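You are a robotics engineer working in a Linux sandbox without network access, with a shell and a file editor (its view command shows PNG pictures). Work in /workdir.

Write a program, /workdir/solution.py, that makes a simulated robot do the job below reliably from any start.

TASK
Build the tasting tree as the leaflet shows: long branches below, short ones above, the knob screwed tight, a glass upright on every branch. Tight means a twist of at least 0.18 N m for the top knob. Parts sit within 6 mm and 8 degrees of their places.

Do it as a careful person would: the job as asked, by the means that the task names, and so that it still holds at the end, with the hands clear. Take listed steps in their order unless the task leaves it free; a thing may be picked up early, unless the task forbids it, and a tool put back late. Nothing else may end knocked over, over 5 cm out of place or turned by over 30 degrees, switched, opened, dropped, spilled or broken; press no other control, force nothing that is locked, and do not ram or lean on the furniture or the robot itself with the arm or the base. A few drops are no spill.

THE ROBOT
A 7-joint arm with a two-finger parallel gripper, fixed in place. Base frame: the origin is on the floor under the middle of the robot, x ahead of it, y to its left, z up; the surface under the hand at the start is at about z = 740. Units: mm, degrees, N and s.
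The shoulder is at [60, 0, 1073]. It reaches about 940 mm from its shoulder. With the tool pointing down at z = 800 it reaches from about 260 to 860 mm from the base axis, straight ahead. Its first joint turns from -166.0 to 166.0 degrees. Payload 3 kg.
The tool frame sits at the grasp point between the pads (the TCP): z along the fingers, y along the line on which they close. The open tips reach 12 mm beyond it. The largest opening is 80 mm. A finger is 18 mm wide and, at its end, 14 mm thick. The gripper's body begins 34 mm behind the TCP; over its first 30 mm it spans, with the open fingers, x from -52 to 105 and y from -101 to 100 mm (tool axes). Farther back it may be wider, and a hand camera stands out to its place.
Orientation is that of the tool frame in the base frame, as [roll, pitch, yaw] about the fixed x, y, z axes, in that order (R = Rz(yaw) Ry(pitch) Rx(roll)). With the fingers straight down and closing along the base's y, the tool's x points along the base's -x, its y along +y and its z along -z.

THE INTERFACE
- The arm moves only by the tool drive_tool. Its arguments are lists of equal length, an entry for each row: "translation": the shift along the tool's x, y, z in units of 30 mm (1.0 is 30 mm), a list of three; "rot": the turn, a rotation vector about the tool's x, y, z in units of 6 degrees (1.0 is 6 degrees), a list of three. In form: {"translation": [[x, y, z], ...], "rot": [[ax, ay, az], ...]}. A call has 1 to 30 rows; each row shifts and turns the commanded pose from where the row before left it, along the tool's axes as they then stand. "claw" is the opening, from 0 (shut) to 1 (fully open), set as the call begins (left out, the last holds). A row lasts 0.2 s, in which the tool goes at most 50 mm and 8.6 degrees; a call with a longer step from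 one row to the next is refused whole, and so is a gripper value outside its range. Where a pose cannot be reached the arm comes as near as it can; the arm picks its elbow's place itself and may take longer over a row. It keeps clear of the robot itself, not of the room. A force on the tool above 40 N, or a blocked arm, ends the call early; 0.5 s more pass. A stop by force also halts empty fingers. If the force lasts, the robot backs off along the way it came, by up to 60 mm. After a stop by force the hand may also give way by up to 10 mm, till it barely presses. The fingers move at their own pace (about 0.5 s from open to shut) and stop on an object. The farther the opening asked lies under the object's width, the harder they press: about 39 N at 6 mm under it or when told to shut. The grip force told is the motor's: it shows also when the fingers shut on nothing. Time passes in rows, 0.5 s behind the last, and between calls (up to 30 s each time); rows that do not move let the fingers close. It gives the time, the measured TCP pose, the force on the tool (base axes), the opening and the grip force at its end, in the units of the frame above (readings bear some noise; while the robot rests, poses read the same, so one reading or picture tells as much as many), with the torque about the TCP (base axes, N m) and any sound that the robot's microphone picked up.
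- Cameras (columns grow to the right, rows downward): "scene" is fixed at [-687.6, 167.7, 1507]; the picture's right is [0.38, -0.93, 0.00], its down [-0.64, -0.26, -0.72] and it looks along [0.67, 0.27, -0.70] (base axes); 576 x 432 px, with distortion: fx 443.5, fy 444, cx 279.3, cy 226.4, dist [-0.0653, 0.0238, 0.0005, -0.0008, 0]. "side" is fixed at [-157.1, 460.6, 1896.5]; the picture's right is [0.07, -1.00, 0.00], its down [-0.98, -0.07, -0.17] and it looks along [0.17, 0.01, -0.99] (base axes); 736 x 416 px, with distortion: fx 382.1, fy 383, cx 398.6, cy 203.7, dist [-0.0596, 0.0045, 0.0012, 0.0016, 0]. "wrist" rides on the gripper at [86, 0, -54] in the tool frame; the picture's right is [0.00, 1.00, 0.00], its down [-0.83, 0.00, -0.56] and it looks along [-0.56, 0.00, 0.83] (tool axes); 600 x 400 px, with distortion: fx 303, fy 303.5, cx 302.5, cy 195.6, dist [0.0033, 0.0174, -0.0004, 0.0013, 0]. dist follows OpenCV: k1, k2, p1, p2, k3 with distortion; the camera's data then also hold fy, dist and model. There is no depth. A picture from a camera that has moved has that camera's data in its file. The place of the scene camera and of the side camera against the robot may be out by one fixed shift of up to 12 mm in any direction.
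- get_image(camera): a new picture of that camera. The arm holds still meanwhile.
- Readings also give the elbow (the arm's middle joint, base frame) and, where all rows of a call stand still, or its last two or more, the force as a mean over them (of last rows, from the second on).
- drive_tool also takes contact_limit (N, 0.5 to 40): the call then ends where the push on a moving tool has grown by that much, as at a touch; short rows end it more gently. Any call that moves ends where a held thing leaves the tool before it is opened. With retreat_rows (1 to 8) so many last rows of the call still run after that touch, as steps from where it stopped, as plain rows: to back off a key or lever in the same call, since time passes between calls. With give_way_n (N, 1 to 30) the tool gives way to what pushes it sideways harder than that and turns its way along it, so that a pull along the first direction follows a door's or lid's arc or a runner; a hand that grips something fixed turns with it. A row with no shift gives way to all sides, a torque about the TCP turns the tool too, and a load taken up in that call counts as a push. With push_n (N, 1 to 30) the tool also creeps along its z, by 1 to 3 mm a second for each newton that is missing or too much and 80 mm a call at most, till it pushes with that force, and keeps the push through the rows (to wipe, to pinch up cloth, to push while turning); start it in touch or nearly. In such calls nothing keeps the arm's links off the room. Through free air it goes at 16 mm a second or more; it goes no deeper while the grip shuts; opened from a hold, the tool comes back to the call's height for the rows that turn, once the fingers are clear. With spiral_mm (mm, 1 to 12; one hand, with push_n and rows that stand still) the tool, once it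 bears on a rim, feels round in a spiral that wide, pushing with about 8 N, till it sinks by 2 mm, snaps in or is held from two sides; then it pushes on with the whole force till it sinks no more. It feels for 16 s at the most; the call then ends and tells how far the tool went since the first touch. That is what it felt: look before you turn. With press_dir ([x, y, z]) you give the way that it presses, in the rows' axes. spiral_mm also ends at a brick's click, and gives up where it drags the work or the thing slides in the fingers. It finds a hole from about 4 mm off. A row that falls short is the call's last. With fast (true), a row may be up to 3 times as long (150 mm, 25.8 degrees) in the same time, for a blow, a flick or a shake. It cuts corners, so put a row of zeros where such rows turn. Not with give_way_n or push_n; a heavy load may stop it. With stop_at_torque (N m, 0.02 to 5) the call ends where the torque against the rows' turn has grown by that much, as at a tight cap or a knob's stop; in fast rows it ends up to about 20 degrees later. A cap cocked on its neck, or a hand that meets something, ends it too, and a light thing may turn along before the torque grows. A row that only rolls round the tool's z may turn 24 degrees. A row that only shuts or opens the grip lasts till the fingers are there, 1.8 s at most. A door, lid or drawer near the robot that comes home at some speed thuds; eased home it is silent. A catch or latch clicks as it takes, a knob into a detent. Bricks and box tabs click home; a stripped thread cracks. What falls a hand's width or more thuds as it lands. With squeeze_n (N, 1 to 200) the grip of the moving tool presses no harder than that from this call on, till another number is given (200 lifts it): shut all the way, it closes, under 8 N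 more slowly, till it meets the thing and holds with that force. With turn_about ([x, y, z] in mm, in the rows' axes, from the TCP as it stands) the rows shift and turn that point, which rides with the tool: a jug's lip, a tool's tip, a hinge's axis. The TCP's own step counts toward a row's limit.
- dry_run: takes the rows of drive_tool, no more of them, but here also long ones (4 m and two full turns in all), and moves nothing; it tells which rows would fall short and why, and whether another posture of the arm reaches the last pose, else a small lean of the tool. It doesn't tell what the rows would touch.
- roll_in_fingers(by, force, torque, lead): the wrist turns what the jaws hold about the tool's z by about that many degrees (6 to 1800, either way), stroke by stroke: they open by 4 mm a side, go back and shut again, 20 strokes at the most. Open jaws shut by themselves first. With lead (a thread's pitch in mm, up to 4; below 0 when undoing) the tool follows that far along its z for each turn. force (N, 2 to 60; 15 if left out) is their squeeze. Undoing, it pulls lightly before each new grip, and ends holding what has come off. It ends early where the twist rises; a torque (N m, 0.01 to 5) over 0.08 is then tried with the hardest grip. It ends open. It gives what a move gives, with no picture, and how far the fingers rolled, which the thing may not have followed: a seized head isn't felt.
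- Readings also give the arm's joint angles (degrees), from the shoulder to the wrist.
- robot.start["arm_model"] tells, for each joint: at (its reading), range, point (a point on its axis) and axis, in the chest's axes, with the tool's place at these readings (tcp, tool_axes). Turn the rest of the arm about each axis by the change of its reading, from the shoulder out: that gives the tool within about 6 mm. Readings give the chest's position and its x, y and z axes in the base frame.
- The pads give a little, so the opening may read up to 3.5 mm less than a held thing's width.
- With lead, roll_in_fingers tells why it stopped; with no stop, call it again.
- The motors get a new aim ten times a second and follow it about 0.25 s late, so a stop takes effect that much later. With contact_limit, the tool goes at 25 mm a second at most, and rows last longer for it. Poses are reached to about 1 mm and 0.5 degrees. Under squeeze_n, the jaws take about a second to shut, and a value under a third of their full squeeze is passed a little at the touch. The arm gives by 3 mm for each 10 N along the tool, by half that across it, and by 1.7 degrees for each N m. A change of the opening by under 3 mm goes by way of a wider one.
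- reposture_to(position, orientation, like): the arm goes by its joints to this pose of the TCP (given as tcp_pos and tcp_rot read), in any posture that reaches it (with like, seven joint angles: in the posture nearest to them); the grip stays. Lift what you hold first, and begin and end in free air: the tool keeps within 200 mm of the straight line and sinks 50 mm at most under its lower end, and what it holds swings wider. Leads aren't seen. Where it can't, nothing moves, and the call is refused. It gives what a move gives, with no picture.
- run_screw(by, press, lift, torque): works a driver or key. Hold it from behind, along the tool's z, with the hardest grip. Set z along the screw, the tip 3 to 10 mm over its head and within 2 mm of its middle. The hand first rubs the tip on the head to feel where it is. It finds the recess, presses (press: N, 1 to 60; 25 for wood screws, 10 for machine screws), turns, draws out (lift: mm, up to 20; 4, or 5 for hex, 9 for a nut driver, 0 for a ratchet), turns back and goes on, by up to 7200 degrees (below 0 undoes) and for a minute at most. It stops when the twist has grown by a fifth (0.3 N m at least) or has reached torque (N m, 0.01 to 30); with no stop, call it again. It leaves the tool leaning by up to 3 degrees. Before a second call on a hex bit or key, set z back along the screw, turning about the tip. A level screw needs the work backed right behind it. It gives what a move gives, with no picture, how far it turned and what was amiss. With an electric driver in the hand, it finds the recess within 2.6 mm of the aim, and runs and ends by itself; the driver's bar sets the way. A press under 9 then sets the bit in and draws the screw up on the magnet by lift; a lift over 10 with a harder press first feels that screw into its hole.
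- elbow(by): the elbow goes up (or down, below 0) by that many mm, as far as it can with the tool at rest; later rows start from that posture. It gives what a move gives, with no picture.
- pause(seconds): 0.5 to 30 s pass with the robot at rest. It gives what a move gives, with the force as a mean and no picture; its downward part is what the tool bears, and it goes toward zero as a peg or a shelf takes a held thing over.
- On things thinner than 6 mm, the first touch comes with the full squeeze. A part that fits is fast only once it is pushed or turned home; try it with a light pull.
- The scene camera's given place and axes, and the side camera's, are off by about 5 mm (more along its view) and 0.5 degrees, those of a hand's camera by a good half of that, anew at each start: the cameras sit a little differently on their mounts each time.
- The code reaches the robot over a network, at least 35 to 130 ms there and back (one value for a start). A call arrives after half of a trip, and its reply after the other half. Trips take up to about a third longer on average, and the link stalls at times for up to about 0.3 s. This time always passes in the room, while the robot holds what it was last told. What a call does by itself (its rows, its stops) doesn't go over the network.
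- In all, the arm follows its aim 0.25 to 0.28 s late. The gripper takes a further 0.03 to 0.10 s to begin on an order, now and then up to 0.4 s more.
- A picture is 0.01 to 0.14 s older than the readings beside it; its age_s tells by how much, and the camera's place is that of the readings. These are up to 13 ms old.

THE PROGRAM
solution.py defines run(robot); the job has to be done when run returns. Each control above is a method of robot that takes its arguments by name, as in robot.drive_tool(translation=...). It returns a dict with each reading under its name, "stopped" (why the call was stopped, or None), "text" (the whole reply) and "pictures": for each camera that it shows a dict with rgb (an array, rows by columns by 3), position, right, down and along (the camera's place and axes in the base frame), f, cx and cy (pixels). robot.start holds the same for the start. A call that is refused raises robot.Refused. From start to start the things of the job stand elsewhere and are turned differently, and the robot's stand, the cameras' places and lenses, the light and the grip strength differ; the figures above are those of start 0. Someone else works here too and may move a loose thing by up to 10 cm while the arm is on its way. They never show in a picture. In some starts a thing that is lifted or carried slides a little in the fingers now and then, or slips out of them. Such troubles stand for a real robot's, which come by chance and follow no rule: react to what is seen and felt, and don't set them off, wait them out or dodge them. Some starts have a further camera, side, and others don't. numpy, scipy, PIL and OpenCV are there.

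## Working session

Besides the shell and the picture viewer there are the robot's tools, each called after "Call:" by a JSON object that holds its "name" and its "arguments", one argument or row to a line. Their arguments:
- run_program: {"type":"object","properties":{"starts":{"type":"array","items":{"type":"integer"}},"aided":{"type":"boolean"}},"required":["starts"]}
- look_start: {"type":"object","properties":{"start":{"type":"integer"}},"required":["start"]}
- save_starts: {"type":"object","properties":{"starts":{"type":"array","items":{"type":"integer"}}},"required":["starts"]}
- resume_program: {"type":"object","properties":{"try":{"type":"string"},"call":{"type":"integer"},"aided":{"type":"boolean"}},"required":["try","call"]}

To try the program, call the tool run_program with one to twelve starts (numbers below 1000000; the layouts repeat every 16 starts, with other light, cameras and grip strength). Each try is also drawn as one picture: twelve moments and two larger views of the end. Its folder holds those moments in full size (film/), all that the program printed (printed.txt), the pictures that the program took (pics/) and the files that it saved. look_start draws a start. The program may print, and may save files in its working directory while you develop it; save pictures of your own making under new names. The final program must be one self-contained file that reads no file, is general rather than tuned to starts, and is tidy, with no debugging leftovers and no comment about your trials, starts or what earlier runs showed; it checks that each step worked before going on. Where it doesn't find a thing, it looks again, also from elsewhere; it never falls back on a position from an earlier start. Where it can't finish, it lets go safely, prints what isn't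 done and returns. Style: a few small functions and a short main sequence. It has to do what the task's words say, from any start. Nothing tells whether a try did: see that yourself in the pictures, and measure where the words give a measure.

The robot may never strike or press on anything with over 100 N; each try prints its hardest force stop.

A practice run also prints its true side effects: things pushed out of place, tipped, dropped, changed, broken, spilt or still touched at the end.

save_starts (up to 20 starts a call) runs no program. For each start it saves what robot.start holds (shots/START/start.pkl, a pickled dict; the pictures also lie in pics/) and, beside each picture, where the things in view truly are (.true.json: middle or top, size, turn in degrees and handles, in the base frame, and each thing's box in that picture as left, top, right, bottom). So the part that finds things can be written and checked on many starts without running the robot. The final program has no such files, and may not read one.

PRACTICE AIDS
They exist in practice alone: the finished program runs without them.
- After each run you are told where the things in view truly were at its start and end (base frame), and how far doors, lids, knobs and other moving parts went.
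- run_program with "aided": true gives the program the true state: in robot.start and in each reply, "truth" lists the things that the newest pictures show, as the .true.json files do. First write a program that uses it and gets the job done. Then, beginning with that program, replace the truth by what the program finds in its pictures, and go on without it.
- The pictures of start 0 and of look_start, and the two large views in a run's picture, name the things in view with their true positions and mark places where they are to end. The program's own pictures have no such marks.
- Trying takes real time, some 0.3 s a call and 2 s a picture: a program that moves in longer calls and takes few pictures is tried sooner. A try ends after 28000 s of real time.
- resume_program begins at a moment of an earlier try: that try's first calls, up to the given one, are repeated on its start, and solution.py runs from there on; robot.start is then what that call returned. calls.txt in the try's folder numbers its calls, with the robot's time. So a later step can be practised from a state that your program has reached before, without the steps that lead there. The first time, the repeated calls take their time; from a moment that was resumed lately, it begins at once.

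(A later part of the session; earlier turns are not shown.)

```bash
cd /workdir; cat src/a_geometry.py src/b_vision.py
```

```text
"""Builds the tasting tree in the leaflet's order, guided by the wrist camera.

Lengths are in mm, angles in degrees, and poses are 4 x 4 matrices in the base frame.
"""
import collections
import functools
import itertools
from typing import NamedTuple

import cv2
import numpy as np
from scipy.spatial import ConvexHull, Delaunay, KDTree
from scipy.spatial.transform import Rotation

TABLE_Z = 740.0
SHOULDER = np.array([60.0, 0.0])
SHOULDER_Z = 1073.0
CAMERA_AT = np.array([86.0, 0.0, -54.0])
CAMERA_LOOKS = np.array([-0.56, 0.0, 0.83])


class Trouble(Exception):
    """A step did not work out."""


# ---------------------------------------------------------------- poses

def shift(x=0.0, y=0.0, z=0.0, rx=0.0, ry=0.0, rz=0.0):
    """The pose of a shift and a rotation vector."""
    pose = np.eye(4)
    pose[:3, :3] = cv2.Rodrigues(np.radians([float(rx), ry, rz]))[0]
    pose[:3, 3] = x, y, z
    return pose


def inverse(pose):
    return np.linalg.inv(pose)


def apply(pose, points):
    return np.asarray(points, float) @ pose[:3, :3].T + pose[:3, 3]


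def turn_of(pose):
    return Rotation.from_matrix(pose[:3, :3]).as_rotvec(degrees=True)


def bearing(vector):
    return np.degrees(np.arctan2(vector[1], vector[0]))


def wrap(angle, low=-180.0, period=360.0):
    return (angle - low) % period + low


def tilt_of(pose):
    return np.degrees(np.arccos(np.clip(pose[2, 2], -1, 1)))


def distance(a, b):
    return np.linalg.norm(a[:3, 3] - b[:3, 3])


def raised(pose, by):
    return shift(z=by) @ pose


def backed(hand, by):
    return hand @ shift(z=-by)


def hand_at(point, heading, lean=0.0):
    """Fingers down, the camera facing along `heading`; `lean` tips the hand to the camera's side."""
    return shift(*point, rz=heading) @ shift(ry=180.0 - lean)


def looking_at(point, heading, lean, away):
    """The hand's pose that puts a point in the middle of the wrist camera's picture."""
    return hand_at(point, heading, lean) @ shift(*-(CAMERA_AT + away * CAMERA_LOOKS))


# ---------------------------------------------------------------- shapes

def line(a, b, step, least=3):
    """Points between two ends, with their direction."""
    length = np.linalg.norm(b - a)
    count = max(least, int(length / step))
    along = (np.arange(count) + 0.7) / (count + 0.4)
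    return np.hstack([a + np.outer(along, b - a), np.tile((b - a) / length, (count, 1))])


def circle(x, radius, z):
    """Points round a level circle, with their direction."""
    a = np.linspace(0, 2 * np.pi, int(np.clip(2.4 * radius, 16, 96)), endpoint=False)
    return np.c_[x + radius * np.cos(a), radius * np.sin(a), z + 0 * a, -np.sin(a), np.cos(a), 0 * a]


def square(half, frame):
    corners = apply(frame, [[half, half, 0], [-half, half, 0], [-half, -half, 0], [half, -half, 0]])
    return np.vstack([line(corners[i - 1], corners[i], 2.0) for i in range(4)])


def crossed(enter, leave):
    """Whether rays that enter and leave a solid at these shares of their length pass through it."""
    return (leave > np.maximum(enter, 0) + 1e-6) & (enter < 1)


class Box:
    def __init__(self, xs, ys, zs, **turn):
        low, high = np.sort(np.array([xs, ys, zs], float), axis=1).T
        self.half = (high - low) / 2
        self.frame = shift(**turn) @ shift(*(high + low) / 2)
        self.into = inverse(self.frame)
        self.corners = apply(self.frame, np.array(list(itertools.product((-1, 1), repeat=3))) * self.half)

    def edges(self):
        return np.vstack([line(self.corners[i], self.corners[i | bit], 3.0)
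                          for i in range(8) for bit in (1, 2, 4) if not i & bit])

    def contour(self, eye):
        return np.empty((0, 6))

    def cloud(self):
        ticks = [np.linspace(-half, half, int(half / 4.5) + 2) for half in self.half]
        return apply(self.frame, list(itertools.product(*ticks)))

    def hides(self, points, eye, slack):
        start = apply(self.into, points)
        ray = apply(self.into, eye) - start + 1e-9
        a, b = (-self.half - slack - start) / ray, (self.half + slack - start) / ray
        return crossed(np.minimum(a, b).max(1), np.maximum(a, b).min(1))

    def gap(self, points):
        outside = np.abs(apply(self.into, points)) - self.half
        return np.linalg.norm(np.maximum(outside, 0), axis=1) + np.minimum(outside.max(1), 0)


class Round:
    """An upright cylinder or cone about a point of the x axis."""

    def __init__(self, radius, z0, z1, top=None, x=0.0):
        self.x, self.r0, self.r1, self.z0, self.z1 = x, radius, top or radius, z0, z1

    def edges(self):
        return np.vstack([circle(self.x, self.r0, self.z0), circle(self.x, self.r1, self.z1)])

    def contour(self, eye):
        to_eye = eye[:2] - [self.x, 0]
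        radius = self.r0 + (self.r1 - self.r0) * (eye[2] - self.z0) / (self.z1 - self.z0)
        if radius >= np.linalg.norm(to_eye):
            return np.empty((0, 6))
        spread = np.degrees(np.arccos(radius / np.linalg.norm(to_eye)))
        sides = [shift(self.x, rz=bearing(to_eye) + side * spread) for side in (-1, 1)]
        return np.vstack([line(*apply(side, [[self.r0, 0, self.z0], [self.r1, 0, self.z1]]), 3.0)
                          for side in sides])

    def cloud(self):
        levels = np.linspace(0, 1, int((self.z1 - self.z0) / 12) + 2)
        wall = [circle(self.x, self.r0 + t * (self.r1 - self.r0), self.z0 + t * (self.z1 - self.z0))
                for t in levels]
        lid = [circle(self.x, r, self.z1) for r in np.arange(self.r1 - 14, 0, -14)]
        return np.vstack(wall + lid)[::2, :3]

    def hides(self, points, eye, slack):
        start, ray = points - [self.x, 0, 0], eye - points + 1e-9
        radius = np.clip(self.r0 + (self.r1 - self.r0) * (points[:, 2] - self.z0) / (self.z1 - self.z0),
                         self.r0, self.r1) if slack < 0 else self.r1
        a, b = (ray[:, :2] ** 2).sum(1), (start[:, :2] * ray[:, :2]).sum(1)
        root = np.sqrt(np.maximum(b * b - a * ((start[:, :2] ** 2).sum(1) - (radius + slack) ** 2), 0))
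        low, high = (self.z0 - slack - start[:, 2]) / ray[:, 2], (self.z1 + slack - start[:, 2]) / ray[:, 2]
        return crossed(np.maximum((-b - root) / a, np.minimum(low, high)),
                       np.minimum((root - b) / a, np.maximum(low, high)))

    def gap(self, points):
        radial = np.hypot(points[:, 0] - self.x, points[:, 1]) - self.r1
        axial = np.maximum(self.z0 - points[:, 2], points[:, 2] - self.z1)
        return np.hypot(np.maximum(radial, 0), np.maximum(axial, 0)) + np.minimum(np.maximum(radial, axial), 0)


class Shape:
    """Solids, and marks: the further edges that show on them."""

    def __init__(self, solids, marks=()):
        self.solids = solids
        self.marks = list(marks)

    def edges(self):
        return np.vstack([solid.edges() for solid in self.solids] + self.marks)

    def cloud(self):
        return np.vstack([solid.cloud() for solid in self.solids])

    def hides(self, points, eye, slack):
        return np.any([solid.hides(points, eye, slack) for solid in self.solids], axis=0)

    def outline(self, eye):
        """The edges in sight from a point of the shape's own frame."""
        edges = np.vstack([self.edges] + [solid.contour(eye) for solid in self.solids])
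        return edges[~self.hides(edges[:, :3], eye, -0.25)]

    def gap(self, points):
        return np.min([solid.gap(points) for solid in self.solids], axis=0)


class Placed:
    """A shape at a pose, as one solid of a larger shape."""

    def __init__(self, shape, pose):
        self.shape, self.pose, self.into = shape, pose, inverse(pose)

    def edges(self):
        return np.empty((0, 6))

    def contour(self, eye):
        edges = self.shape.outline(apply(self.into, eye))
        return np.hstack([apply(self.pose, edges[:, :3]), edges[:, 3:] @ self.pose[:3, :3].T])

    def cloud(self):
        return apply(self.pose, self.shape.cloud)

    def hides(self, points, eye, slack):
        return self.shape.hides(apply(self.into, points), apply(self.into, eye), slack)

    def gap(self, points):
        return self.shape.gap(apply(self.into, points))


SOCKET_RADIUS = 21.0
LOWER_HUB_TOP, UPPER_HUB_TOP, STUD_TOP = 69.0, 163.0, 174.0
PEG, DISH_FLOOR = 19.0, 3.0
DISH_AT = {"long branch": 84.0, "short branch": 55.0}


def sockets(z):
    return [square(4.1, shift(rz=90 * k) @ shift(SOCKET_RADIUS, 0, z)) for k in range(4)]


def branch(dish):
    """The origin is under the peg, and x points to the dish."""
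    end, wide = dish - 24.9, (-3.9, 3.9)
    return Shape([Round(24.7, 0, 12.3, x=dish), Box((-3.7, end), wide, (19, 30)),
                  Box(wide, wide, (0, 19)), Box((end - 7.6, end), wide, (0, 19))], [circle(dish, 22.2, 12.3)])


SHAPES = {
    "foot": Shape([Round(74.8, 0, 14.2), Round(29.6, 45, LOWER_HUB_TOP), Round(2.7, UPPER_HUB_TOP, STUD_TOP),
                   Box((-3.65, 3.65), (-3.65, 3.65), (LOWER_HUB_TOP, UPPER_HUB_TOP), rz=45)],
                  sockets(LOWER_HUB_TOP)),
    "long branch": branch(DISH_AT["long branch"]),
    "short branch": branch(DISH_AT["short branch"]),
    "sleeve": Shape([Round(11.9, 0, 70)], [circle(0, 7.0, 70)]),
    "hub": Shape([Round(29.6, 0, 24)], sockets(24) + [square(4.1, shift(z=24))]),
    "knob": Shape([Round(11.0, 0, 16.8), Round(13.8, 16.8, 33.5)]),
    "glass": Shape([Round(19.2, 0, 68.2, top=26.1)]),
    "leaflet": Shape([Box((0, 297), (-210, 210), (-1, 1), ry=-60)]),
}


def fingers(opening):
    half = opening / 2
    return [Box(xs, (side * (half + inner), side * (half + outer)), zs) for side in (-1, 1)
            for xs, inner, outer, zs in (((-9, 9), 0, 15, (-8, 12)), ((-10.5, 10.5), 3, 27, (-34, -8)))]


class Part:
    def __init__(self, kind, pose, shape=None):
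        self.kind, self.pose, self.shape = kind, pose, shape or SHAPES[kind]
        self.parked = 0

    def copy(self, change=np.eye(4)):
        return Part(self.kind, self.pose @ change, self.shape)

    @property
    def at(self):
        return self.pose[:3, 3]

    @property
    def cloud(self):
        return apply(self.pose, self.shape.cloud)


# ---------------------------------------------------------------- pictures

def sample(image, pixels):
    """An image's values at an array of pixels."""
    count = pixels.size // 2
    flat = np.resize(pixels.astype(np.float32), (count // 256 + 1, 256, 2))
    values = cv2.remap(image, flat, None, cv2.INTER_LINEAR, borderMode=cv2.BORDER_REPLICATE)
    return values.reshape(flat.size // 2, -1)[:count].reshape(pixels.shape[:-1] + image.shape[2:])


def grain_of(image, blur):
    """The direction of the edges as a vector of twice their angle, of length up to one."""
    gx, gy = (cv2.Sobel(image, -1, *d, scale=1 / 8) for d in ((1, 0), (0, 1)))
    tensor = np.dstack([(gx * gx - gy * gy).sum(2), 2 * (gx * gy).sum(2), (gx * gx + gy * gy).sum(2)])
    tensor = cv2.GaussianBlur(tensor, (0, 0), 0.7)
    return cv2.GaussianBlur(tensor[..., :2] / (tensor[..., 2:] + 0.005), (0, 0), blur)


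def doubled(normals):
    return np.stack([normals[..., 0] ** 2 - normals[..., 1] ** 2, 2 * normals[..., 0] * normals[..., 1]], -1)


def colours_of(rgb):
    """Masks of the table's green, of brass, of the knob's red, of the leaflet's white, and of grey."""
    smooth = cv2.blur(rgb, (3, 3))
    logs = np.log(smooth + 8)
    red, yellow = logs[..., 0] - logs[..., 1], logs[..., 1] - logs[..., 2]
    red -= np.percentile(red, 4)
    green = red < 0.13
    level, cast = np.median(smooth[..., 1][green]), np.median(yellow[green])
    masks = {"green": green & (yellow < cast + 0.3), "red": red > 0.85}
    masks["brass"] = ((yellow > cast + 0.3) | (smooth[..., 0] > 245)) & ~masks["red"]
    masks["grey"] = ~(masks["green"] | masks["red"] | masks["brass"])
    masks["white"] = (smooth.min(2) > 1.3 * level) & ~green & (yellow < cast + 0.2)
    return {name: mask.astype(np.float32) for name, mask in masks.items()}


class View:
    """A picture, with what is needed to compare it with shapes."""

    def __init__(self, picture, hand=None, opening=0.0):
        self.lens, self.hand, self.stated = picture, hand, np.eye(4)
        self.stated[:3] = np.column_stack([picture[key] for key in ("right", "down", "along", "position")])
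        self.camera = self.stated
        self.fingers = Shape(fingers(opening))
        rgb = picture["rgb"].astype(np.float32)
        logs = np.log(rgb + 8)
        self.tones = np.dstack([0.25 * np.sqrt(rgb + 4).mean(2), 2 * (logs[..., 0] - logs[..., 1]),
                                1.5 * (logs[..., 1] - logs[..., 2])])
        self.grain = grain_of(self.tones, 0.7)
        self.colours = colours_of(rgb)

    def project(self, points, camera=None):
        local = apply(inverse(self.camera if camera is None else camera), points)
        x, y = (local[..., i] / np.maximum(local[..., 2], 1) for i in (0, 1))
        k1, k2, p1, p2, _ = self.lens["dist"]
        r2 = np.minimum(x * x + y * y, 3)
        scale = 1 + k1 * r2 + k2 * r2 * r2 + 2 * (p1 * y + p2 * x)
        return np.stack([(x * scale + p2 * r2) * self.lens["f"] + self.lens["cx"],
                         (y * scale + p1 * r2) * self.lens["fy"] + self.lens["cy"]], -1)

    def sees(self, points, others=()):
        """Which points are in the picture and hidden neither by the fingers nor by other parts."""
        eye, pixels = self.camera[:3, 3], self.project(points)
        seen = ((pixels > 4) & (pixels < np.array(self.tones.shape[1::-1]) - 5)).all(1)
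        screens = [(other.shape, other.pose, 0.8) for other in others]
        screens += [] if self.hand is None else [(self.fingers, self.hand, 1.5)]
        for shape, pose, slack in screens:
            if seen.any():
                into = inverse(pose)
                seen[seen] = ~shape.hides(apply(into, points[seen]), apply(into, eye), slack)
        return seen

    def outline(self, part, others=()):
        """The part's edge points in sight (in its own frame), their pixels and the edges' normals."""
        edges = part.shape.outline(apply(inverse(part.pose), self.camera[:3, 3]))
        edges = edges[self.sees(apply(part.pose, edges[:, :3]), [o for o in others if o is not part])]
        pixels = self.project(apply(part.pose, edges[:, :3]))
        along = self.project(apply(part.pose, edges[:, :3] + edges[:, 3:])) - pixels
        length = np.linalg.norm(along, axis=1)
        keep = length > 0.25
        return edges[keep, :3], pixels[keep], (along[:, ::-1] * [-1, 1])[keep] / length[keep, None]

    def match(self, part, reach, others=()):
        """Edge points of the part, with the nearest edge in the picture across each, and its normal."""
        points, pixels, normals = self.outline(part, others)
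        if len(points) == 0:
            return points, pixels, normals
        steps = np.arange(-reach - 1, reach + 1.01, 0.5)
        across = pixels[:, None] + steps[:, None] * normals[:, None]
        profile = sum(sample(self.tones, across + side * (normals[:, None, ::-1] * [-1, 1]))
                      for side in (-1, 0, 1)) / 3
        slope, steps = np.linalg.norm(profile[:, 3:] - profile[:, :-3], axis=2), steps[1:-2] + 0.25
        before, here, after = slope[:, :-2], slope[:, 1:-1], slope[:, 2:]
        merit = np.minimum(here, 0.5) * (here >= np.maximum(before, after)) * np.exp(-(steps[1:-1] / reach) ** 2)
        offset = steps[1:-1] + 0.25 * (before - after) / np.minimum(before - 2 * here + after, -1e-6)
        offset, found = offset[np.arange(len(points)), merit.argmax(1)], merit.max(1) > 0.08
        return points[found], (pixels + offset[:, None] * normals)[found], normals[found]


def support(part, views, others=()):
    """How well the pictures show the part's edges (up to 1), and how many edge points are in sight."""
    scores = [np.zeros(0)]
    for view in views:
        _, pixels, normals = view.outline(part, others)
        if len(pixels):
            scores.append((sample(view.grain, pixels) * doubled(normals)).sum(1))
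    scores = np.concatenate(scores)
    return scores.sum() / (len(scores) + 10), len(scores)


def settle(residuals, play, gone, softness):
    """A robust least-squares step for unknowns that may vary by about `play` each and have `gone` so far."""
    errors = residuals(np.zeros(len(play)))
    slopes = np.column_stack([(residuals(0.01 * unit) - errors) / 0.01 if free else 0 * errors
                              for unit, free in zip(np.eye(len(play)), play)]) * play
    step = np.zeros(len(play))
    for _ in range(8):
        weighted = slopes.T / (1 + ((errors + slopes @ step) / softness) ** 2)
        step = -np.linalg.solve(weighted @ slopes + np.eye(len(play)), weighted @ errors + gone / (play + 1e-9))
    return step * play


ON_TABLE = (10, 10, 0, 0, 0, 10)
ROUND = ("sleeve", "knob", "glass")


def fit(part, views, others=(), play=ON_TABLE, reaches=(4, 3, 2, 1.5), mount_play=(0,) * 6):
    """Moves the part (and, given play, the camera on its mount) till its edges lie on the pictures'."""
    play = np.array(play + mount_play, float)
    play[5] *= part.kind not in ROUND
    gone = np.zeros(12)
    for reach in reaches:
        matches = [view.match(part, reach, others) for view in views]

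        def residuals(x):
            pose, nudge = part.pose @ shift(*x[:6]), shift(*x[6:])
            return np.concatenate([((view.project(apply(pose, points), view.camera @ nudge) - pixels) * normals).sum(1)
                                   for view, (points, pixels, normals) in zip(views, matches)])

        step = settle(residuals, play, gone, reach / 4)
        gone += step
        part.pose = part.pose @ shift(*step[:6])
        for view in views:
            view.camera = view.camera @ shift(*step[6:])


def scan(part, views, others, shifts, turns):
    """Moves the part by the best of some turns (in its own frame) and shifts (in the base frame)."""
    trials, scores = [part.copy(turn) for turn in turns], []
    for trial in trials:
        total, count = np.zeros(len(shifts)), 10
        for view in views:
            points, _, normals = view.outline(trial, [other for other in others if other is not part])
            keep = slice(None, None, len(points) // 300 + 1)
            grain = sample(view.grain, view.project(apply(trial.pose, points[keep]) + shifts[:, None]))
            total, count = total + (grain * doubled(normals[keep])).sum((1, 2)), count + len(points[keep])
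        scores.append(total / count)
    turn, place = np.unravel_index(np.argmax(scores), np.shape(scores))
    part.pose = shift(*shifts[place]) @ trials[turn].pose


def mesh(span, step, axes=np.eye(3)[:2]):
    """A square of shifts along two axes."""
    ticks = np.arange(-span, span + 0.01, step)
    return np.array(list(itertools.product(ticks, ticks))) @ axes


def yaws(angles):
    return [shift(rz=angle) for angle in angles]
```

```bash
cd /workdir; cat src/b_vision2.py src/c_arm.py
```

```text
# ---------------------------------------------------------------- finding parts

def rays_to_level(view, mask, z):
    """Where the pixels of a mask's largest patch lie on a level plane."""
    count, labels, stats, _ = cv2.connectedComponentsWithStats(cv2.erode(mask, np.ones((3, 3))).astype(np.uint8))
    if count < 2:
        return np.empty((0, 2))
    pixels = np.argwhere((labels == 1 + stats[1:, 4].argmax())[::3, ::3])[:, ::-1] * 3.0
    lens = view.lens
    matrix = np.array([[lens["f"], 0, lens["cx"]], [0, lens["fy"], lens["cy"]], [0, 0, 1.0]])
    flat = cv2.undistortPoints(pixels[:, None].copy(), matrix, np.array(lens["dist"], float))[:, 0]
    rays, eye = np.c_[flat, np.ones(len(flat))] @ view.camera[:3, :3].T, view.camera[:3, 3]
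    rays = rays[rays[:, 2] < -0.2]
    return (eye + rays * (z - eye[2]) / rays[:, 2:])[:, :2]


def table_top(views, step):
    """A grid over as much of the table within reach as the views have shown."""
    green = np.vstack([rays_to_level(view, view.colours["green"], TABLE_Z) for view in views])
    grid = np.mgrid[-1000:1000:step, -1000:1000:step].reshape(2, -1).T
    grid = grid[np.hypot(*grid.T) < 1000] + SHOULDER
    grid = grid[Delaunay(green[ConvexHull(green).vertices]).find_simplex(grid) >= 0]
    return np.c_[grid, np.full(len(grid), TABLE_Z)]


def tint(views, points, colour, others=()):
    """The share of the views that show a colour at each point, and the number that see the point."""
    seen = np.array([view.sees(points, others) for view in views])
    shown = np.array([sample(view.colours[colour], view.project(points)) for view in views])
    return (seen * shown).sum(0) / (seen.sum(0) + 0.01), seen.sum(0)


def find_leaflet(views):
    """The pose in which the card covers most white and has least white beside it."""
    card = SHAPES["leaflet"].solids[0]
    inside = [(x, y, 0) for x in np.linspace(-0.93, 0.6, 6) for y in np.linspace(-0.95, 0.95, 8)]
    beside = [point for t in np.linspace(-1, 1, 8) for point in ((-1.1, t, 0), (t, -1.07, 0), (t, 1.07, 0))]
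    points = apply(card.frame, card.half * np.array(inside + beside))
    signs = np.r_[np.ones(len(inside)), -np.ones(len(beside))]
    grid = table_top(views, 25.0)
    white, seen = tint(views, grid + [0, 0, 60], "white")
    middle = np.median(grid[np.argsort(-white * np.minimum(seen, 3))[:80]], axis=0)
    pose = shift(*middle, rz=bearing(middle[:2] - SHOULDER))
    for step, ticks in ((40.0, range(-4, 5)), (16.0, range(-3, 4)), (6.0, range(-2, 3))):
        poses = [pose @ shift(step * i, step * j, rz=step * k / 5) for i, j, k in itertools.product(ticks, repeat=3)]
        white, seen = tint(views, np.vstack([apply(pose, points) for pose in poses]), "white")
        pose = poses[(((white - 0.4) * np.sqrt(seen)).reshape(len(poses), -1) @ signs).argmax()]
    leaflet = Part("leaflet", pose)
    fit(leaflet, views, reaches=(10, 8, 6, 4, 3))
    return leaflet


SEEN = 0.42
RINGS = {"foot": (14.2, 74.8, "grey"), "hub": (24, 29.6, "brass"), "branch": (12.3, 24.7, "brass"),
         "glass": (68.2, 26.1, "grey"), "sleeve": (70, 11.9, "grey"), "knob": (28, 14.0, "red")}


def ring_places(family, views, grid, others, most):
    """The places on the table over which the family's top rim shows best, in its colour."""
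    z, radius, colour = RINGS[family]
    colour = "brass" if family == "foot" else colour
    share, _ = tint(views, grid + [0, 0, LOWER_HUB_TOP if family == "foot" else z], colour, others)
    grid = grid[share > 0.45]
    a = np.linspace(0, 2 * np.pi, 20, endpoint=False)
    ring, total, count = np.c_[radius * np.cos(a), radius * np.sin(a), z + 0 * a], np.zeros(len(grid)), 0.5
    for view in views:
        seen = view.sees(grid + [0, 0, z], others)
        if seen.any():
            pixels = view.project(grid[seen, None] + ring)
            along = np.roll(pixels, 1, 1) - np.roll(pixels, -1, 1)
            along /= np.linalg.norm(along, axis=2, keepdims=True) + 1e-9
            total[seen] -= (sample(view.grain, pixels) * doubled(along)).sum(2).mean(1)
        count = count + seen
    score, places = total / count, []
    while len(places) < most and len(grid) and score.max() > 0.15:
        places.append(grid[score.argmax()])
        score[np.linalg.norm(grid - places[-1], axis=1) < 22] = 0
    return places


def guesses_at(family, place, views, others):
    """Parts that may stand at a place; a branch's bar tells its direction."""
    if family != "branch":
        return [Part(family, shift(*place))]
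    yaws = np.arange(0, 360, 3.0)
    bar = np.array([(-r, side, 29) for side in (0, -11, 11) for r in range(30, 58, 4)])
    points = np.vstack([apply(shift(*place, rz=yaw), bar) for yaw in yaws])
    brass = tint(views, points, "brass", others)[0].reshape(len(yaws), 3, -1).mean(2) @ [1, -0.2, -0.2]
    yaw = yaws[(brass + np.roll(brass, 1) + np.roll(brass, -1)).argmax()]
    return [Part(kind, shift(*place, rz=yaw) @ shift(-dish)) for kind, dish in DISH_AT.items()]


def overlap(a, b):
    return distance(a.pose, b.pose) < 250 and b.shape.gap(apply(inverse(b.pose) @ a.pose, a.shape.cloud)).min() < -1


def find_parts(families, views, grid, others):
    """The parts that stand on the grid besides the others, best seen first."""
    found = []
    for family in families:
        for place in ring_places(family, views, grid, others, 14 if family in ("branch", "glass") else 3):
            rated = []
            for part in guesses_at(family, place, views, others):
                if family in ("foot", "hub"):
                    scan(part, views, others, mesh(1.5, 1.5), yaws(range(0, 90, 6)))
                fit(part, views, others)
                part.score, count = support(part, views, others)
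                rated.append(((part.score - 0.3) * count, part))
            found.append(max(rated, key=lambda pair: pair[0])[1])
    parts = []
    for part in sorted(found, key=lambda part: -part.score):
        if part.score > SEEN and not any(overlap(part, other) for other in parts + list(others)):
            parts.append(part)
    return parts
# ---------------------------------------------------------------- the arm

def rows_between(poses):
    steps = [inverse(a) @ b for a, b in zip(poses, poses[1:])]
    return {"translation": [(step[:3, 3] / 30).tolist() for step in steps],
            "rot": [(turn_of(step) / 6).tolist() for step in steps]}


def heading_of(hand):
    return bearing(hand[:3, 1]) - 90


def azimuth(pose):
    return bearing(pose[:2, 3] - SHOULDER)


def radius_of(pose):
    return np.linalg.norm(pose[:2, 3] - SHOULDER)


def wrist_turn(hand):
    """The hand's heading against the direction from the shoulder, in the range that the wrist has."""
    return wrap(heading_of(hand) - azimuth(hand), -120)


def glide(start, end, step, wrist=0.0, ease=True):
    """Poses on an arc round the shoulder, the wrist turning by about `wrist`."""
    swing = wrap(azimuth(end) - azimuth(start))
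    spin = swing + wrist + wrap(heading_of(end) - heading_of(start) - swing - wrist)
    tip = turn_of(inverse(start) @ shift(rz=-spin) @ end)
    radii, heights = np.array([radius_of(start), radius_of(end)]), np.array([start[2, 3], end[2, 3]])
    length = np.linalg.norm([np.radians(swing) * radii.max(), np.ptp(radii), np.ptp(heights)])
    pace = np.ones(int(np.ceil(max(length / step, np.hypot(spin, np.linalg.norm(tip)) / 7.5, 1))))
    if ease and len(pace) > 1:
        pace = np.r_[0.3, 0.7, pace[1:], 0.7, 0.3]
    poses = []
    for t in np.cumsum(pace) / pace.sum():
        pose = shift(rz=spin * t) @ start @ shift(0, 0, 0, *tip * t)
        pose[:3, 3] = apply(shift(*SHOULDER, rz=azimuth(start) + swing * t),
                            [radii @ [1 - t, t], 0, heights @ [1 - t, t]])
        poses.append(pose)
    return poses


class Arm:
    """Moves the hand to poses, keeping an estimate of the pose that the motors aim at."""

    def __init__(self, robot):
        self.robot = robot
        self.reply = robot.start
        self.aim = self.pose

    @property
    def pose(self):
        pose = shift(*self.reply["tcp_pos"])
        pose[:3, :3] = Rotation.from_euler("xyz", self.reply["tcp_rot"], degrees=True).as_matrix()
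        return pose

    @property
    def opening(self):
        return self.reply["gripper_width"]

    @property
    def force(self):
        return np.array(self.reply.get("mean force", self.reply["wrist_force"]), float)

    @property
    def wrist(self):
        """The wrist's turn as it stands, which may lie a little outside its usual range."""
        return wrap(wrist_turn(self.aim), 15 - self.reply["joint angles"][6] - 180)

    def note(self, reply, trust=1.0):
        """Takes in a reply; `trust` is how far the aim's estimate follows the measured pose."""
        self.reply = reply
        error = inverse(self.aim) @ self.pose
        if reply["stopped"] or np.linalg.norm(error[:3, 3]) > 8:
            trust = 1.0
        self.aim = self.aim @ shift(*trust * error[:3, 3], *trust * turn_of(error))

    def follow(self, poses, trust=0.6, **options):
        """Runs through the poses; tells whether that went without a stop."""
        for part in np.array_split(poses, (len(poses) + 29) // 30):
            reply = self.robot.drive_tool(**rows_between([self.aim, *part]), **options)
            self.aim = part[-1]
            self.note(reply, trust)
            if reply["stopped"]:
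                return False
        return True

    def move(self, goal, step=40.0, still=0, **options):
        return self.follow(glide(self.aim, goal, step, ease=step > 10) + [goal] * still, **options)

    def rest(self, rows=3, trust=0.0, **options):
        return self.follow([self.aim] * rows, trust, **options)

    def can_pass(self, goals):
        """Whether the arm reaches these poses one after the other."""
        poses, turn = [self.aim], self.wrist
        for goal in goals:
            way = glide(poses[-1], goal, 40.0, wrist_turn(goal) - turn, ease=False)
            poses, turn = poses + way[::-1][::6][::-1], wrist_turn(goal)
        return "would fall short" not in self.robot.dry_run(**rows_between(poses))
```

```bash
cd /workdir; cat src/d_plan.py src/e_cell.py
```

```text
# ---------------------------------------------------------------- room for the hand

PALM = [Box((-24, 24), (-102, 102), (-34, -60)), Box((-32, 32), (-104, 104), (-60, -125)),
        Box((-53, -24), (-17, 17), (-36, -80)), Box((74, 106), (-15, 15), (-45, -84)),
        Box((24, 80), (-7, 7), (-62, -100)), Box((-45, 45), (-45, 45), (-100, -270)),
        Box((-30, 30), (-92, 92), (-105, -165))]
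FOREARM = Box((-55, 390), (-85, 85), (-52, 52))
UPPER_ARM_LENGTH, FOREARM_LENGTH = 326.6, 392.8
HOVER, LEAST_GAP = 60.0, 2.0


def forearm_of(hand):
    """The forearm's frame, from the wrist towards the elbow, and the reach that the arm has to spare."""
    shoulder, back = np.r_[SHOULDER, SHOULDER_Z], apply(hand, [0, 0, -210])
    inward = np.cross(hand[:3, 2], np.cross(shoulder - back, hand[:3, 2]))
    wrist = back + 88 * inward / np.linalg.norm(inward)
    span = np.linalg.norm(shoulder - wrist)
    bend = np.arccos(min((span ** 2 + FOREARM_LENGTH ** 2 - UPPER_ARM_LENGTH ** 2) / (2 * span * FOREARM_LENGTH), 1))
    rise = np.degrees(bend + np.arcsin((shoulder - wrist)[2] / span))
    frame = shift(*wrist, rz=bearing(shoulder - wrist)) @ shift(ry=-rise)
    return frame, UPPER_ARM_LENGTH + FOREARM_LENGTH - span


def within_reach(hand):
    """The pose, drawn in towards the shoulder if the arm would be stretched."""
    while forearm_of(hand)[1] < 8:
        hand = shift(*(SHOULDER - hand[:2, 3]) / 200) @ hand
    return hand


class Room:
    """The free space that some parts leave for the hand, at an opening of the fingers."""

    def __init__(self, parts, opening):
        self.cloud = np.vstack([part.cloud for part in parts])
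        self.hand = Shape(PALM + fingers(opening))
        self.corners = np.vstack([solid.corners for solid in PALM])

    def gap(self, hand):
        local = apply(inverse(hand), self.cloud)
        near = local[(np.abs(local[:, :2]).max(1) < 135) & (local[:, 2] < 45)]
        high = self.cloud[self.cloud[:, 2] > hand[2, 3] + 40]
        return min(self.hand.gap(near).min(initial=30), apply(hand, self.corners)[:, 2].min() - TABLE_Z,
                   FOREARM.gap(apply(inverse(forearm_of(hand)[0]), high)).min(initial=99) - 5)

    def gap_round(self, kind, pose):
        local = apply(inverse(pose), self.cloud)
        return SHAPES[kind].gap(local[np.abs(local).max(1) < 140]).min(initial=30)

    def gap_over(self, kind, pose):
        """The least gap round a part that is lifted straight up from a pose."""
        return min(self.gap_round(kind, raised(pose, height)) for height in range(10, 200, 12))

    def cost(self, hand):
        """How awkward a pose and the ways to and from it are; infinite where they cannot be."""
        spare, gap = forearm_of(hand)[1], 30
        for pose in (hand, backed(hand, 25), backed(hand, HOVER), raised(hand, 25), raised(hand, 70)):
            gap = min(gap, self.gap(pose)) if spare > 2 else 0
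            if gap < LEAST_GAP:
                return np.inf
        turn = abs(wrist_turn(hand) - 60)
        return 0.25 * max(14 - gap, 0) ** 2 + turn / 40 + max(turn - 150, 0) / 3 + max(30 - spare, 0) / 3


# ---------------------------------------------------------------- the leaflet's steps

class Handling(NamedTuple):
    grips: list      # hand poses in the part's frame, the best first
    turns: range     # the turns about its upright that leave the part the same
    width: float     # between the pads
    opening: float   # of the fingers on their way to and from the part
    squeeze: float   # N
    entry: float     # how high over its seat the part first meets the tree
    stop: float = 0  # how high over its seat the hand's way down ends


def grips(point, headings):
    return [hand_at(point, heading, lean) for lean in (0, 10, -12, 20, -24, 30, -36) for heading in headings]


ANY_TURN = range(0, 360, 15)
HANDLING = {
    "long branch": Handling(grips((45, 0, 24), (180, 0)), range(1), 8, 28, 200, 19),
    "short branch": Handling(grips((22, 0, 24), (180, 0)), range(1), 8, 28, 200, 19),
    "sleeve": Handling(grips((0, 0, 64), [0]), ANY_TURN, 23, 46, 200, 105, 15),
    "hub": Handling(grips((0, 0, 16), range(0, 90, 15)), range(0, 360, 90), 59, 80, 200, 35),
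    "knob": Handling(grips((0, 0, 24), [0]), ANY_TURN, 27, 50, 200, 11, 6.5),
    "glass": Handling(grips((0, 0, 60), [0]), ANY_TURN, 51, 70, 20, 10),
}


class Place:
    """Where a part belongs, in the foot's frame; `pose` is where it was seen once it is there."""

    def __init__(self, kind, offset, on=None):
        self.kind, self.offset, self.on, self.pose = kind, offset, on, None

    @property
    def seat(self):
        if self.on is None:
            return self.offset
        return (self.on.seat if self.on.pose is None else self.on.pose) @ self.offset


def leaflet_steps():
    """The places to be filled, step by step."""
    def branches(kind, level, on=None):
        return [Place(kind, shift(rz=90 * k) @ shift(SOCKET_RADIUS, 0, level - PEG), on) for k in range(4)]

    def glasses(branches):
        return [Place("glass", shift(DISH_AT[on.kind], 0, DISH_FLOOR), on) for on in branches]

    hub = Place("hub", shift(z=UPPER_HUB_TOP - 24, rz=45))
    long, short = branches("long branch", LOWER_HUB_TOP), branches("short branch", 24, hub)
    return [long, [Place("sleeve", shift(z=LOWER_HUB_TOP))], [hub], [Place("knob", shift(z=UPPER_HUB_TOP))],
            short, glasses(long), glasses(short)]


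def tree_shape(members):
    """The foot with parts on it, given as kinds with poses."""
    return Shape([Placed(SHAPES[kind], pose) for kind, pose in [("foot", np.eye(4))] + members])
# ---------------------------------------------------------------- the work place

FAMILIES = ["hub", "branch", "glass", "sleeve", "knob"]


def climb(hand, level):
    """Poses from the hand's up to a level: straight up, or partly inwards where the reach ends."""
    top = raised(hand, level - hand[2, 3])
    if top[2, 3] < hand[2, 3] + 2:
        return [hand]
    if forearm_of(top)[1] > 8 or top[2, 3] < TABLE_Z + 170:
        return [hand, top]
    return [hand, raised(hand, max(TABLE_Z + 150 - hand[2, 3], 2)), within_reach(top)]


def legs(corners):
    return [pose for a, b in zip(corners, corners[1:]) for pose in glide(a, b, 30.0)]


class Cell:
    """The arm, and what is known of the things round it."""

    def __init__(self, robot):
        self.robot, self.arm = robot, Arm(robot)
        self.drift, self.mount = np.eye(4), np.eye(4)
        self.steps = leaflet_steps()
        self.leaflet, self.tree, self.loose, self.table = None, None, [], None
        self.held, self.grip, self.origin = None, None, None

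    def places(self, filled):
        return [place for step in self.steps for place in step if (place.pose is not None) == filled]

    def besides(self, *parts):
        return [part for part in [self.leaflet, self.tree, self.held] + self.loose if part and part not in parts]

    def fill(self, place, pose):
        place.pose = pose
        self.tree.shape = tree_shape([(place.kind, place.pose) for place in self.places(True)])

    def look(self):
        view = View(self.robot.get_image(camera="wrist")["pictures"]["wrist"], self.arm.pose, self.arm.opening)
        view.camera = self.drift @ view.stated @ self.mount
        if self.held:
            self.held.pose = view.hand @ inverse(self.grip)
        return view

    def refit(self, part, views, span=6.0, step=1.0, play=ON_TABLE):
        """Takes a standing part's pose from pictures, if they show it near where it was."""
        trial, others = part.copy(), self.besides(part)
        scan(trial, views, others, mesh(span, step), yaws([0] if part.kind in ROUND else [0, -4, 4]))
        fit(trial, views, others, play)
        trace("refit", part, trial, views, others)
        if support(trial, views, others)[0] < SEEN:
            return False
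        part.pose = trial.pose
        return True

    # ------------------------------------------------------------ moving about

    def level(self):
        """The height of the hand at which it, and what it holds, pass over the tree."""
        top = self.tree.cloud[:, 2].max() if self.tree else TABLE_Z + 250
        return top + 25 + (self.grip[2, 3] if self.held else 15)

    def way_to(self, goal, step):
        """Up, across where the leaflet lets the hand pass, and down."""
        start = self.arm.aim
        room = self.leaflet and Room([self.leaflet], 80)
        for level in self.level() + np.arange(0, 200, 20):
            up, down = (climb(pose, level) for pose in (start, goal))
            across = glide(up[-1], down[-1], step, wrist_turn(goal) - self.arm.wrist)
            if not room or all(room.gap(hand) > 10 and (
                    not self.held or room.gap_round(self.held.kind, hand @ inverse(self.grip)) > 10) for hand in across):
                break
        return legs(up) + across + legs(down[::-1])

    def travel(self, goal, **options):
        """Goes to a pose over the top of things; tells whether the hand got there."""
        if not self.arm.follow(self.way_to(goal, 38.0 if self.held else 45.0), **options):
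            raise Trouble("a move was stopped: %s" % self.arm.reply["stopped"])
        return distance(self.arm.pose, goal) < 8 and np.linalg.norm(turn_of(inverse(goal) @ self.arm.pose)) < 3

    # ------------------------------------------------------------ looking about

    def overview(self, radius, turn, lean):
        """Pictures from high above, along the table as far as it is seen to go."""
        fixed = [View(picture) for name, picture in self.robot.start["pictures"].items() if name != "wrist"]
        angles, views = list(np.arange(-40.0, 111, 25)), []
        while True:
            top = table_top(fixed + views, 25.0)[:, :2] - SHOULDER
            spans = bearing(top[np.hypot(*top.T) < 750].T)
            over = [angle for angle in angles if spans.min() + 5 < angle < spans.max() - 5]
            if not over:
                return views
            now = azimuth(self.arm.pose)
            angle = min(over if views else (over[0], over[-1]), key=lambda angle: abs(angle - now))
            angles.remove(angle)
            point = apply(shift(*SHOULDER, rz=angle), [radius, 0, TABLE_Z + 445])
            self.travel(hand_at(point, angle + turn, lean), claw=1.0)
            views.append(self.look())

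    def calibrate(self):
        """Finds how the camera sits on the hand, from pictures of the foot from four sides."""
        views, foot = [], self.tree.copy()
        for heading, lean in ((170, 0), (90, -25), (0, 0), (-80, -25)):
            self.travel(looking_at(foot.at + [0, 0, LOWER_HUB_TOP], azimuth(foot.pose) + heading, lean, 250))
            views.append(self.look())
        equations = np.vstack([np.hstack([np.eye(3), -view.hand[:3, :3]]) for view in views] + [np.eye(6)[2:3]])
        offsets = np.concatenate([view.hand[:3, 3] - view.stated[:3, 3] for view in views] + [[0]])
        drift = shift(*np.linalg.lstsq(equations, offsets, rcond=None)[0][:3])
        for view in views:
            view.camera = drift @ view.stated
        scan(foot, views, [], mesh(9, 1.5), yaws([0]))
        fit(foot, views, play=(5, 5, 3, 0, 0, 5), reaches=(8, 6, 4, 3, 2, 1.5, 1.5), mount_play=(3, 3, 5, .5, .5, .5))
        trace("calibrate", self.tree, foot, views, [])
        if min(support(foot, [view])[0] for view in views) < 0.55:
            raise Trouble("the foot did not stay in its place")
        self.drift, self.mount = drift, inverse(drift @ views[0].stated) @ views[0].camera
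        self.tree.pose = foot.pose

    def survey(self):
        """Finds the leaflet, the tree and the loose parts, from other sides too if some are missing."""
        views, wanted = [], collections.Counter(place.kind for place in self.places(False))
        for radius, turn, lean in ((495, 0, -17), (600, 60, -25), (420, 170, -34)):
            views += self.overview(radius, turn, lean)
            self.table, grid = table_top(views, 20.0), table_top(views, 3.0)
            self.leaflet, self.loose = find_leaflet(views), []
            if not self.places(True):
                self.tree = (find_parts(["foot"], views, grid, [self.leaflet]) or [None])[0]
            elif not self.refit(self.tree, views) and not self.refit(self.tree, views[-4:], 120, 3.0):
                continue
            if self.tree is None:
                continue
            if not self.places(True):
                self.calibrate()
                for view in views:
                    view.camera = self.drift @ view.stated @ self.mount
            grid[:, 2] = self.table[:, 2] = self.tree.at[2]
            self.loose = find_parts(FAMILIES, views, grid, self.besides())
            if not wanted - collections.Counter(part.kind for part in self.loose):
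                return
        if self.tree is None:
            raise Trouble("the foot was not found")
```

```bash
cd /workdir; cat src/f_choose.py src/g_steps.py
```

```text
# ---------------------------------------------------------------- choosing how to move a part

class Plan(NamedTuple):
    grip: np.ndarray   # the hand in the part's frame
    pick: np.ndarray   # the part's pose, in the like turn that goes with the grip
    index: int         # of the seat
    turn: np.ndarray   # of the part on that seat


def ranked(room, kind, poses, grip):
    """Costs, indices and turns of the poses at which a part can be held in a grip, the best first."""
    options = [(room.cost(pose @ turn @ grip), index, turn)
               for index, pose in enumerate(poses) for turn in yaws(HANDLING[kind].turns)]
    return sorted((option for option in options if option[0] < np.inf), key=lambda option: option[0])


def mounting_grips(kind):
    """On the tree a branch needs the camera outside."""
    return [grip for grip in HANDLING[kind].grips if not (kind in DISH_AT and grip[0, 0] < 0)]


def make_plan(cell, part, seats, grips, loose):
    """The easiest way to bring a part to one of some seats that avoids the loose parts given."""
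    room, options = Room([cell.leaflet, cell.tree] + loose, HANDLING[part.kind].opening), []
    taken = [bool(loose) and Room(loose, 0).gap_round(part.kind, seat) < 5 for seat in seats]
    for rank, grip in enumerate(grips):
        picks = ranked(room, part.kind, [part.pose], grip)
        puts = picks and [put for put in ranked(room, part.kind, seats, grip) if not taken[put[1]]]
        if puts:
            options.append((picks[0][0] + puts[0][0] + 3 * rank / len(grips), grip, picks, puts))
        if len(options) > 2 and min(option[0] for option in options) < 4:
            break
    for _, grip, picks, puts in sorted(options, key=lambda option: option[0])[:5]:
        for _, _, turn in picks[::2][:3]:
            hand = part.pose @ turn @ grip
            fetch = [backed(hand, HOVER), hand, raised(hand, 100)]
            if cell.arm.can_pass(fetch):
                for _, index, seated in puts[:4]:
                    goal = seats[index] @ seated @ grip
                    if cell.arm.can_pass([fetch[-1], raised(goal, 100), goal, backed(goal, HOVER)]):
                        return Plan(grip, part.pose @ turn, index, seated)
                break
    return None


def blockers(part, plan, seat, loose):
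    """The loose parts that are in the way of a plan."""
    rooms = [(other, Room([other], HANDLING[part.kind].opening)) for other in loose]
    return [other for other, room in rooms if room.gap_round(part.kind, seat) < 5
            or room.cost(plan.pick @ plan.grip) + room.cost(seat @ plan.turn @ plan.grip) == np.inf]


def crowded_out(cell, part):
    """Whether the growing tree would come too near a loose part, or leave no way to grip it."""
    if np.linalg.norm((part.at - cell.tree.at)[:2]) > 300:
        return False
    places = [place for step in cell.steps for place in step]
    before = itertools.takewhile(lambda place: place.kind != part.kind, places)
    whole, then = (Part("foot", cell.tree.pose, tree_shape([(place.kind, place.seat) for place in some]))
                   for some in (places, before))
    room = Room([cell.leaflet, then], HANDLING[part.kind].opening)
    if Room([whole], 0).gap_round(part.kind, part.pose) < 6 or room.gap_over(part.kind, part.pose) < 6:
        return True
    return not any(room.cost(part.pose @ turn @ grip) < 35
                   for grip in mounting_grips(part.kind) for turn in yaws(HANDLING[part.kind].turns))


def free_seats(cell, part):
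    """Poses on a roomy spot of the table, from which the part is easy to fetch."""
    spots = cell.table[:, :2]
    hull = ConvexHull(spots).equations
    inside = -(spots @ hull[:, :2].T + hull[:, 2]).max(1)
    radius, angle = np.hypot(*(spots - SHOULDER).T), bearing((spots - SHOULDER).T)
    room = KDTree(np.vstack([other.cloud[:, :2] for other in cell.besides(part)])).query(spots)[0]
    merit = np.minimum(room, 120) - 0.05 * np.hypot(*(spots - part.at[:2]).T)
    merit -= np.maximum(270 - np.hypot(*(spots - cell.tree.at[:2]).T), 0)
    merit[(inside < 75) | (radius < 370) | (radius > 740) | (angle > 118)] = -np.inf
    best = merit.argmax()
    if part.kind not in DISH_AT:
        return [shift(*cell.table[best])]
    middle = shift(-0.6 * DISH_AT[part.kind])
    return [shift(*cell.table[best], rz=angle[best] + turn) @ middle for turn in range(120, 361, 30)]
# ---------------------------------------------------------------- handling parts

PITCH, TWIST = 1.25, 0.26


def check_hold(cell):
    if abs(cell.arm.opening - HANDLING[cell.held.kind].width) > 4.5:
        raise Trouble("the %s is not between the fingers" % cell.held.kind)


def check_grip(cell, view):
    """Takes the held part's pose in the fingers from a picture; it may have slid or swung there."""
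    check_hold(cell)
    kind, rated = cell.held.kind, []
    shape = Shape([Placed(SHAPES[kind], inverse(cell.grip))])
    for search in (False, True):
        held = Part(kind, view.hand, shape)
        if search:
            shifts = mesh(12, 1.0, np.array([[0, 0, 1.0], view.hand[:3, 0] / 2])) - [0, 0, 9]
            scan(held, [view], [], shifts, [shift(ry=angle) for angle in range(-36, 37, 3)])
        fit(held, [view], play=(3, 0.5, 3, 0.5, 4, 1), reaches=(8, 6, 4, 3, 2))
        rated.append((support(held, [view])[0] - 0.03 * search, held.pose @ inverse(cell.grip)))
        if rated[0][0] > 0.6:
            break
    score, pose = max(rated, key=lambda pair: pair[0])
    trace("inhand", cell.held, Part(kind, pose), [view], [])
    if score < 0.35:
        raise Trouble("the %s is not seen in the fingers" % kind)
    cell.held.pose, cell.grip = pose, inverse(pose) @ view.hand


def align(arm, goal):
    """Steps up to a pose till the hand stands there well."""
    for _ in range(3):
        if not arm.move(goal, 4.0, still=2, contact_limit=6):
            raise Trouble("the hand met something")
        if np.linalg.norm((arm.pose - goal)[:2, 3]) < 0.9:
            return


def pick(cell, part, plan):
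    arm, way = cell.arm, HANDLING[part.kind]
    part.pose = plan.pick
    if not cell.travel(backed(part.pose @ plan.grip, HOVER), claw=way.opening / 80):
        raise Trouble("the %s is out of reach" % part.kind)
    if not cell.refit(part, [cell.look()]):
        raise Trouble("the %s is not where it was" % part.kind)
    goal = part.pose @ plan.grip
    if not arm.follow(glide(arm.aim, backed(goal, 35), 5.0, ease=False)
                      + glide(backed(goal, 35), goal, 5.0, ease=False) + [goal], contact_limit=4):
        raise Trouble("the hand met something on its way to the %s" % part.kind)
    arm.rest(5, claw=0.0, squeeze_n=way.squeeze)
    tell(cell, "shut", goal)
    cell.loose.remove(part)
    cell.held, cell.grip, cell.origin = part, inverse(part.pose) @ arm.pose, goal
    cell.grip[:3, 3] -= cell.grip[:3, 1] * (cell.grip[:3, 1] @ (cell.grip - plan.grip)[:3, 3])
    check_hold(cell)
    if not arm.move(raised(arm.aim, 20), 5.0):
        raise Trouble("the %s did not come up" % part.kind)
    check_hold(cell)


def release(cell):
    """Opens the fingers, backs off, and gives the part that was held."""
    arm, part = cell.arm, cell.held
    part.pose = arm.pose @ inverse(cell.grip)
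    arm.rest(4, claw=HANDLING[part.kind].opening / 80)
    cell.held = None
    cell.loose.append(part)
    arm.follow(glide(arm.aim, backed(arm.aim, 20), 5.0, ease=False)
               + glide(backed(arm.aim, 20), backed(arm.aim, HOVER), 15.0))
    return part


def set_down(cell, goal):
    """Stands the held part on the table, where the hand's pose for that is about known."""
    arm = cell.arm
    cell.travel(raised(goal, 85))
    if arm.move(raised(goal, 8), 5.0, contact_limit=4):
        arm.move(raised(goal, -8), 1.5, contact_limit=3)
    tell(cell, "set down", goal)
    return release(cell)


def park(cell, part):
    """Moves a loose part to a free spot of the table."""
    seats = free_seats(cell, part)
    plan = make_plan(cell, part, seats, HANDLING[part.kind].grips, [p for p in cell.loose if p is not part])
    if plan is None or part.parked > 1:
        return False
    part.parked += 1
    print("moving a %s aside" % part.kind)
    pick(cell, part, plan)
    seat = seats[plan.index] @ plan.turn
    set_down(cell, seat @ cell.grip)
    part.pose = seat
    if not cell.refit(part, [cell.look()]):
        raise Trouble("the %s did not stay where it was put" % part.kind)
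    return True


def look_at_tree(cell, hand):
    """From beside the pose, where the held part hides little, checks the grip and the tree's place."""
    room = Room([cell.leaflet], 80)
    high = raised(hand, cell.level() - hand[2, 3])
    sides = [high @ shift(y=side) for side in (-125, 125)]
    cell.travel(min(sides, key=lambda side: room.cost(side) + distance(side, cell.arm.aim) / 100))
    view, known = cell.look(), cell.tree.pose
    check_grip(cell, view)
    if not cell.refit(cell.tree, [view], 8.0):
        raise Trouble("the tree is not where it was")
    if distance(cell.tree.pose, known) < 2 and abs(turn_of(inverse(known) @ cell.tree.pose)[2]) < 1.5:
        cell.tree.pose = known


def push_home(cell, seat):
    """Pushes the held part down, feeling for the hole where it gets no farther; tells whether it is home."""
    arm, kind = cell.arm, cell.held.kind
    way, height, spirals = HANDLING[kind], np.inf, 0 if kind == "glass" else 2
    for limit in (4, 6, 6, 6, 6, 6):
        upright = seat @ shift(ry=-0.7 * (kind in DISH_AT))
        upright[:3, 3] = (arm.aim @ inverse(cell.grip))[:3, 3]
        end = raised(upright, seat[2, 3] + way.stop - 4 - upright[2, 3])
        poses = glide(upright @ cell.grip, end @ cell.grip, 3.0 if way.entry > 50 else 1.5, ease=False)
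        arm.follow(poses + poses[-1:], give_way_n=1, contact_limit=limit)
        tell(cell, "pushed", seat @ cell.grip)
        before, height = height, (arm.pose @ inverse(cell.grip) - seat)[2, 3] - way.stop
        if height > max(before - 1.5, 6 - way.stop, 2.2):
            if not spirals:
                return False
            spirals -= 1
            arm.rest(5, 1.0, push_n=4, spiral_mm=4, press_dir=(-arm.aim[2, :3]).tolist())
            tell(cell, "spiral", seat @ cell.grip)
            height = (arm.pose @ inverse(cell.grip) - seat)[2, 3] - way.stop
        if height < 2.2:
            return True
    return False


def lower(cell, seat):
    """Brings the held part down on its seat."""
    arm, kind = cell.arm, cell.held.kind
    entry = HANDLING[kind].entry
    cell.travel(raised(seat @ cell.grip, max(cell.level() - (seat @ cell.grip)[2, 3], entry + 8)))
    for _ in range(4):
        if not arm.move(raised(seat @ cell.grip, entry + 8), 5.0, contact_limit=5):
            raise Trouble("the %s met something over the tree" % kind)
        check_grip(cell, cell.look())
        align(arm, raised(seat @ cell.grip, entry + 4))
        if push_home(cell, seat):
            return
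    raise Trouble("the %s would not go in" % kind)


def tighten(cell):
    """Grips the knob afresh on its stud, and rolls it down till it is tight twice running."""
    arm, stops = cell.arm, 0
    hand = hand_at((arm.pose @ inverse(cell.grip))[:3, 3] + HANDLING["knob"].grips[0][:3, 3], heading_of(arm.aim))
    arm.rest(3, claw=0.5)
    align(arm, hand)
    arm.rest(5, claw=0.0)
    check_hold(cell)
    arm.follow([arm.aim @ shift(rz=min(15 * row, 60)) for row in range(1, 7)], 1.0, push_n=4, stop_at_torque=0.1)
    tell(cell, "started", hand)
    for _ in range(8):
        arm.note(cell.robot.roll_in_fingers(by=1080, force=15, lead=PITCH, torque=TWIST))
        tell(cell, "roll", hand)
        stops = stops + 1 if "torque asked" in (arm.reply["stopped"] or "") else 0
        if stops == 2:
            return
    raise Trouble("the knob does not get tight")


def mount(cell, part, place, plan):
    pick(cell, part, plan)
    look_at_tree(cell, cell.tree.pose @ place.seat @ plan.turn @ cell.grip)
    seat = cell.tree.pose @ place.seat @ plan.turn
    lower(cell, seat)
    if part.kind == "knob":
        tighten(cell)
    release(cell)
    part.pose = seat
    if not cell.refit(part, [cell.look()], 3.0, play=(1, 1, 1, 0.3, 1, 1)) or distance(part.pose, seat) > 4:
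        raise Trouble("the %s does not sit in its place" % part.kind)
    cell.loose.remove(part)
    cell.fill(place, inverse(cell.tree.pose) @ part.pose @ inverse(plan.turn))


def advance(cell):
    """Puts the next part on the tree, or else clears the way for it."""
    places = next(filter(None, ([place for place in step if place.pose is None] for step in cell.steps)))
    kind = places[0].kind
    seats = [raised(cell.tree.pose @ place.seat, HANDLING[kind].stop) for place in places]
    parts = sorted((part for part in cell.loose if part.kind == kind), key=lambda p: distance(p.pose, cell.tree.pose))
    for part in parts:
        plan = make_plan(cell, part, seats, mounting_grips(kind), [p for p in cell.loose if p is not part])
        if plan:
            return mount(cell, part, places[plan.index], plan)
    for part in parts:
        plan = make_plan(cell, part, seats, mounting_grips(kind), [])
        others = [p for p in cell.loose if p is not part]
        if any(park(cell, p) for p in (blockers(part, plan, seats[plan.index], others) if plan else [part])):
            return
    raise Trouble("found no way to bring a %s to the tree" % kind)


def recover(cell):
    """Puts back what is still in the hand, and looks at everything afresh."""
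    if cell.held and cell.arm.opening > 3:
        set_down(cell, cell.origin)
    cell.held = None
    cell.survey()
    for part in list(cell.loose):
        if crowded_out(cell, part):
            park(cell, part)
```

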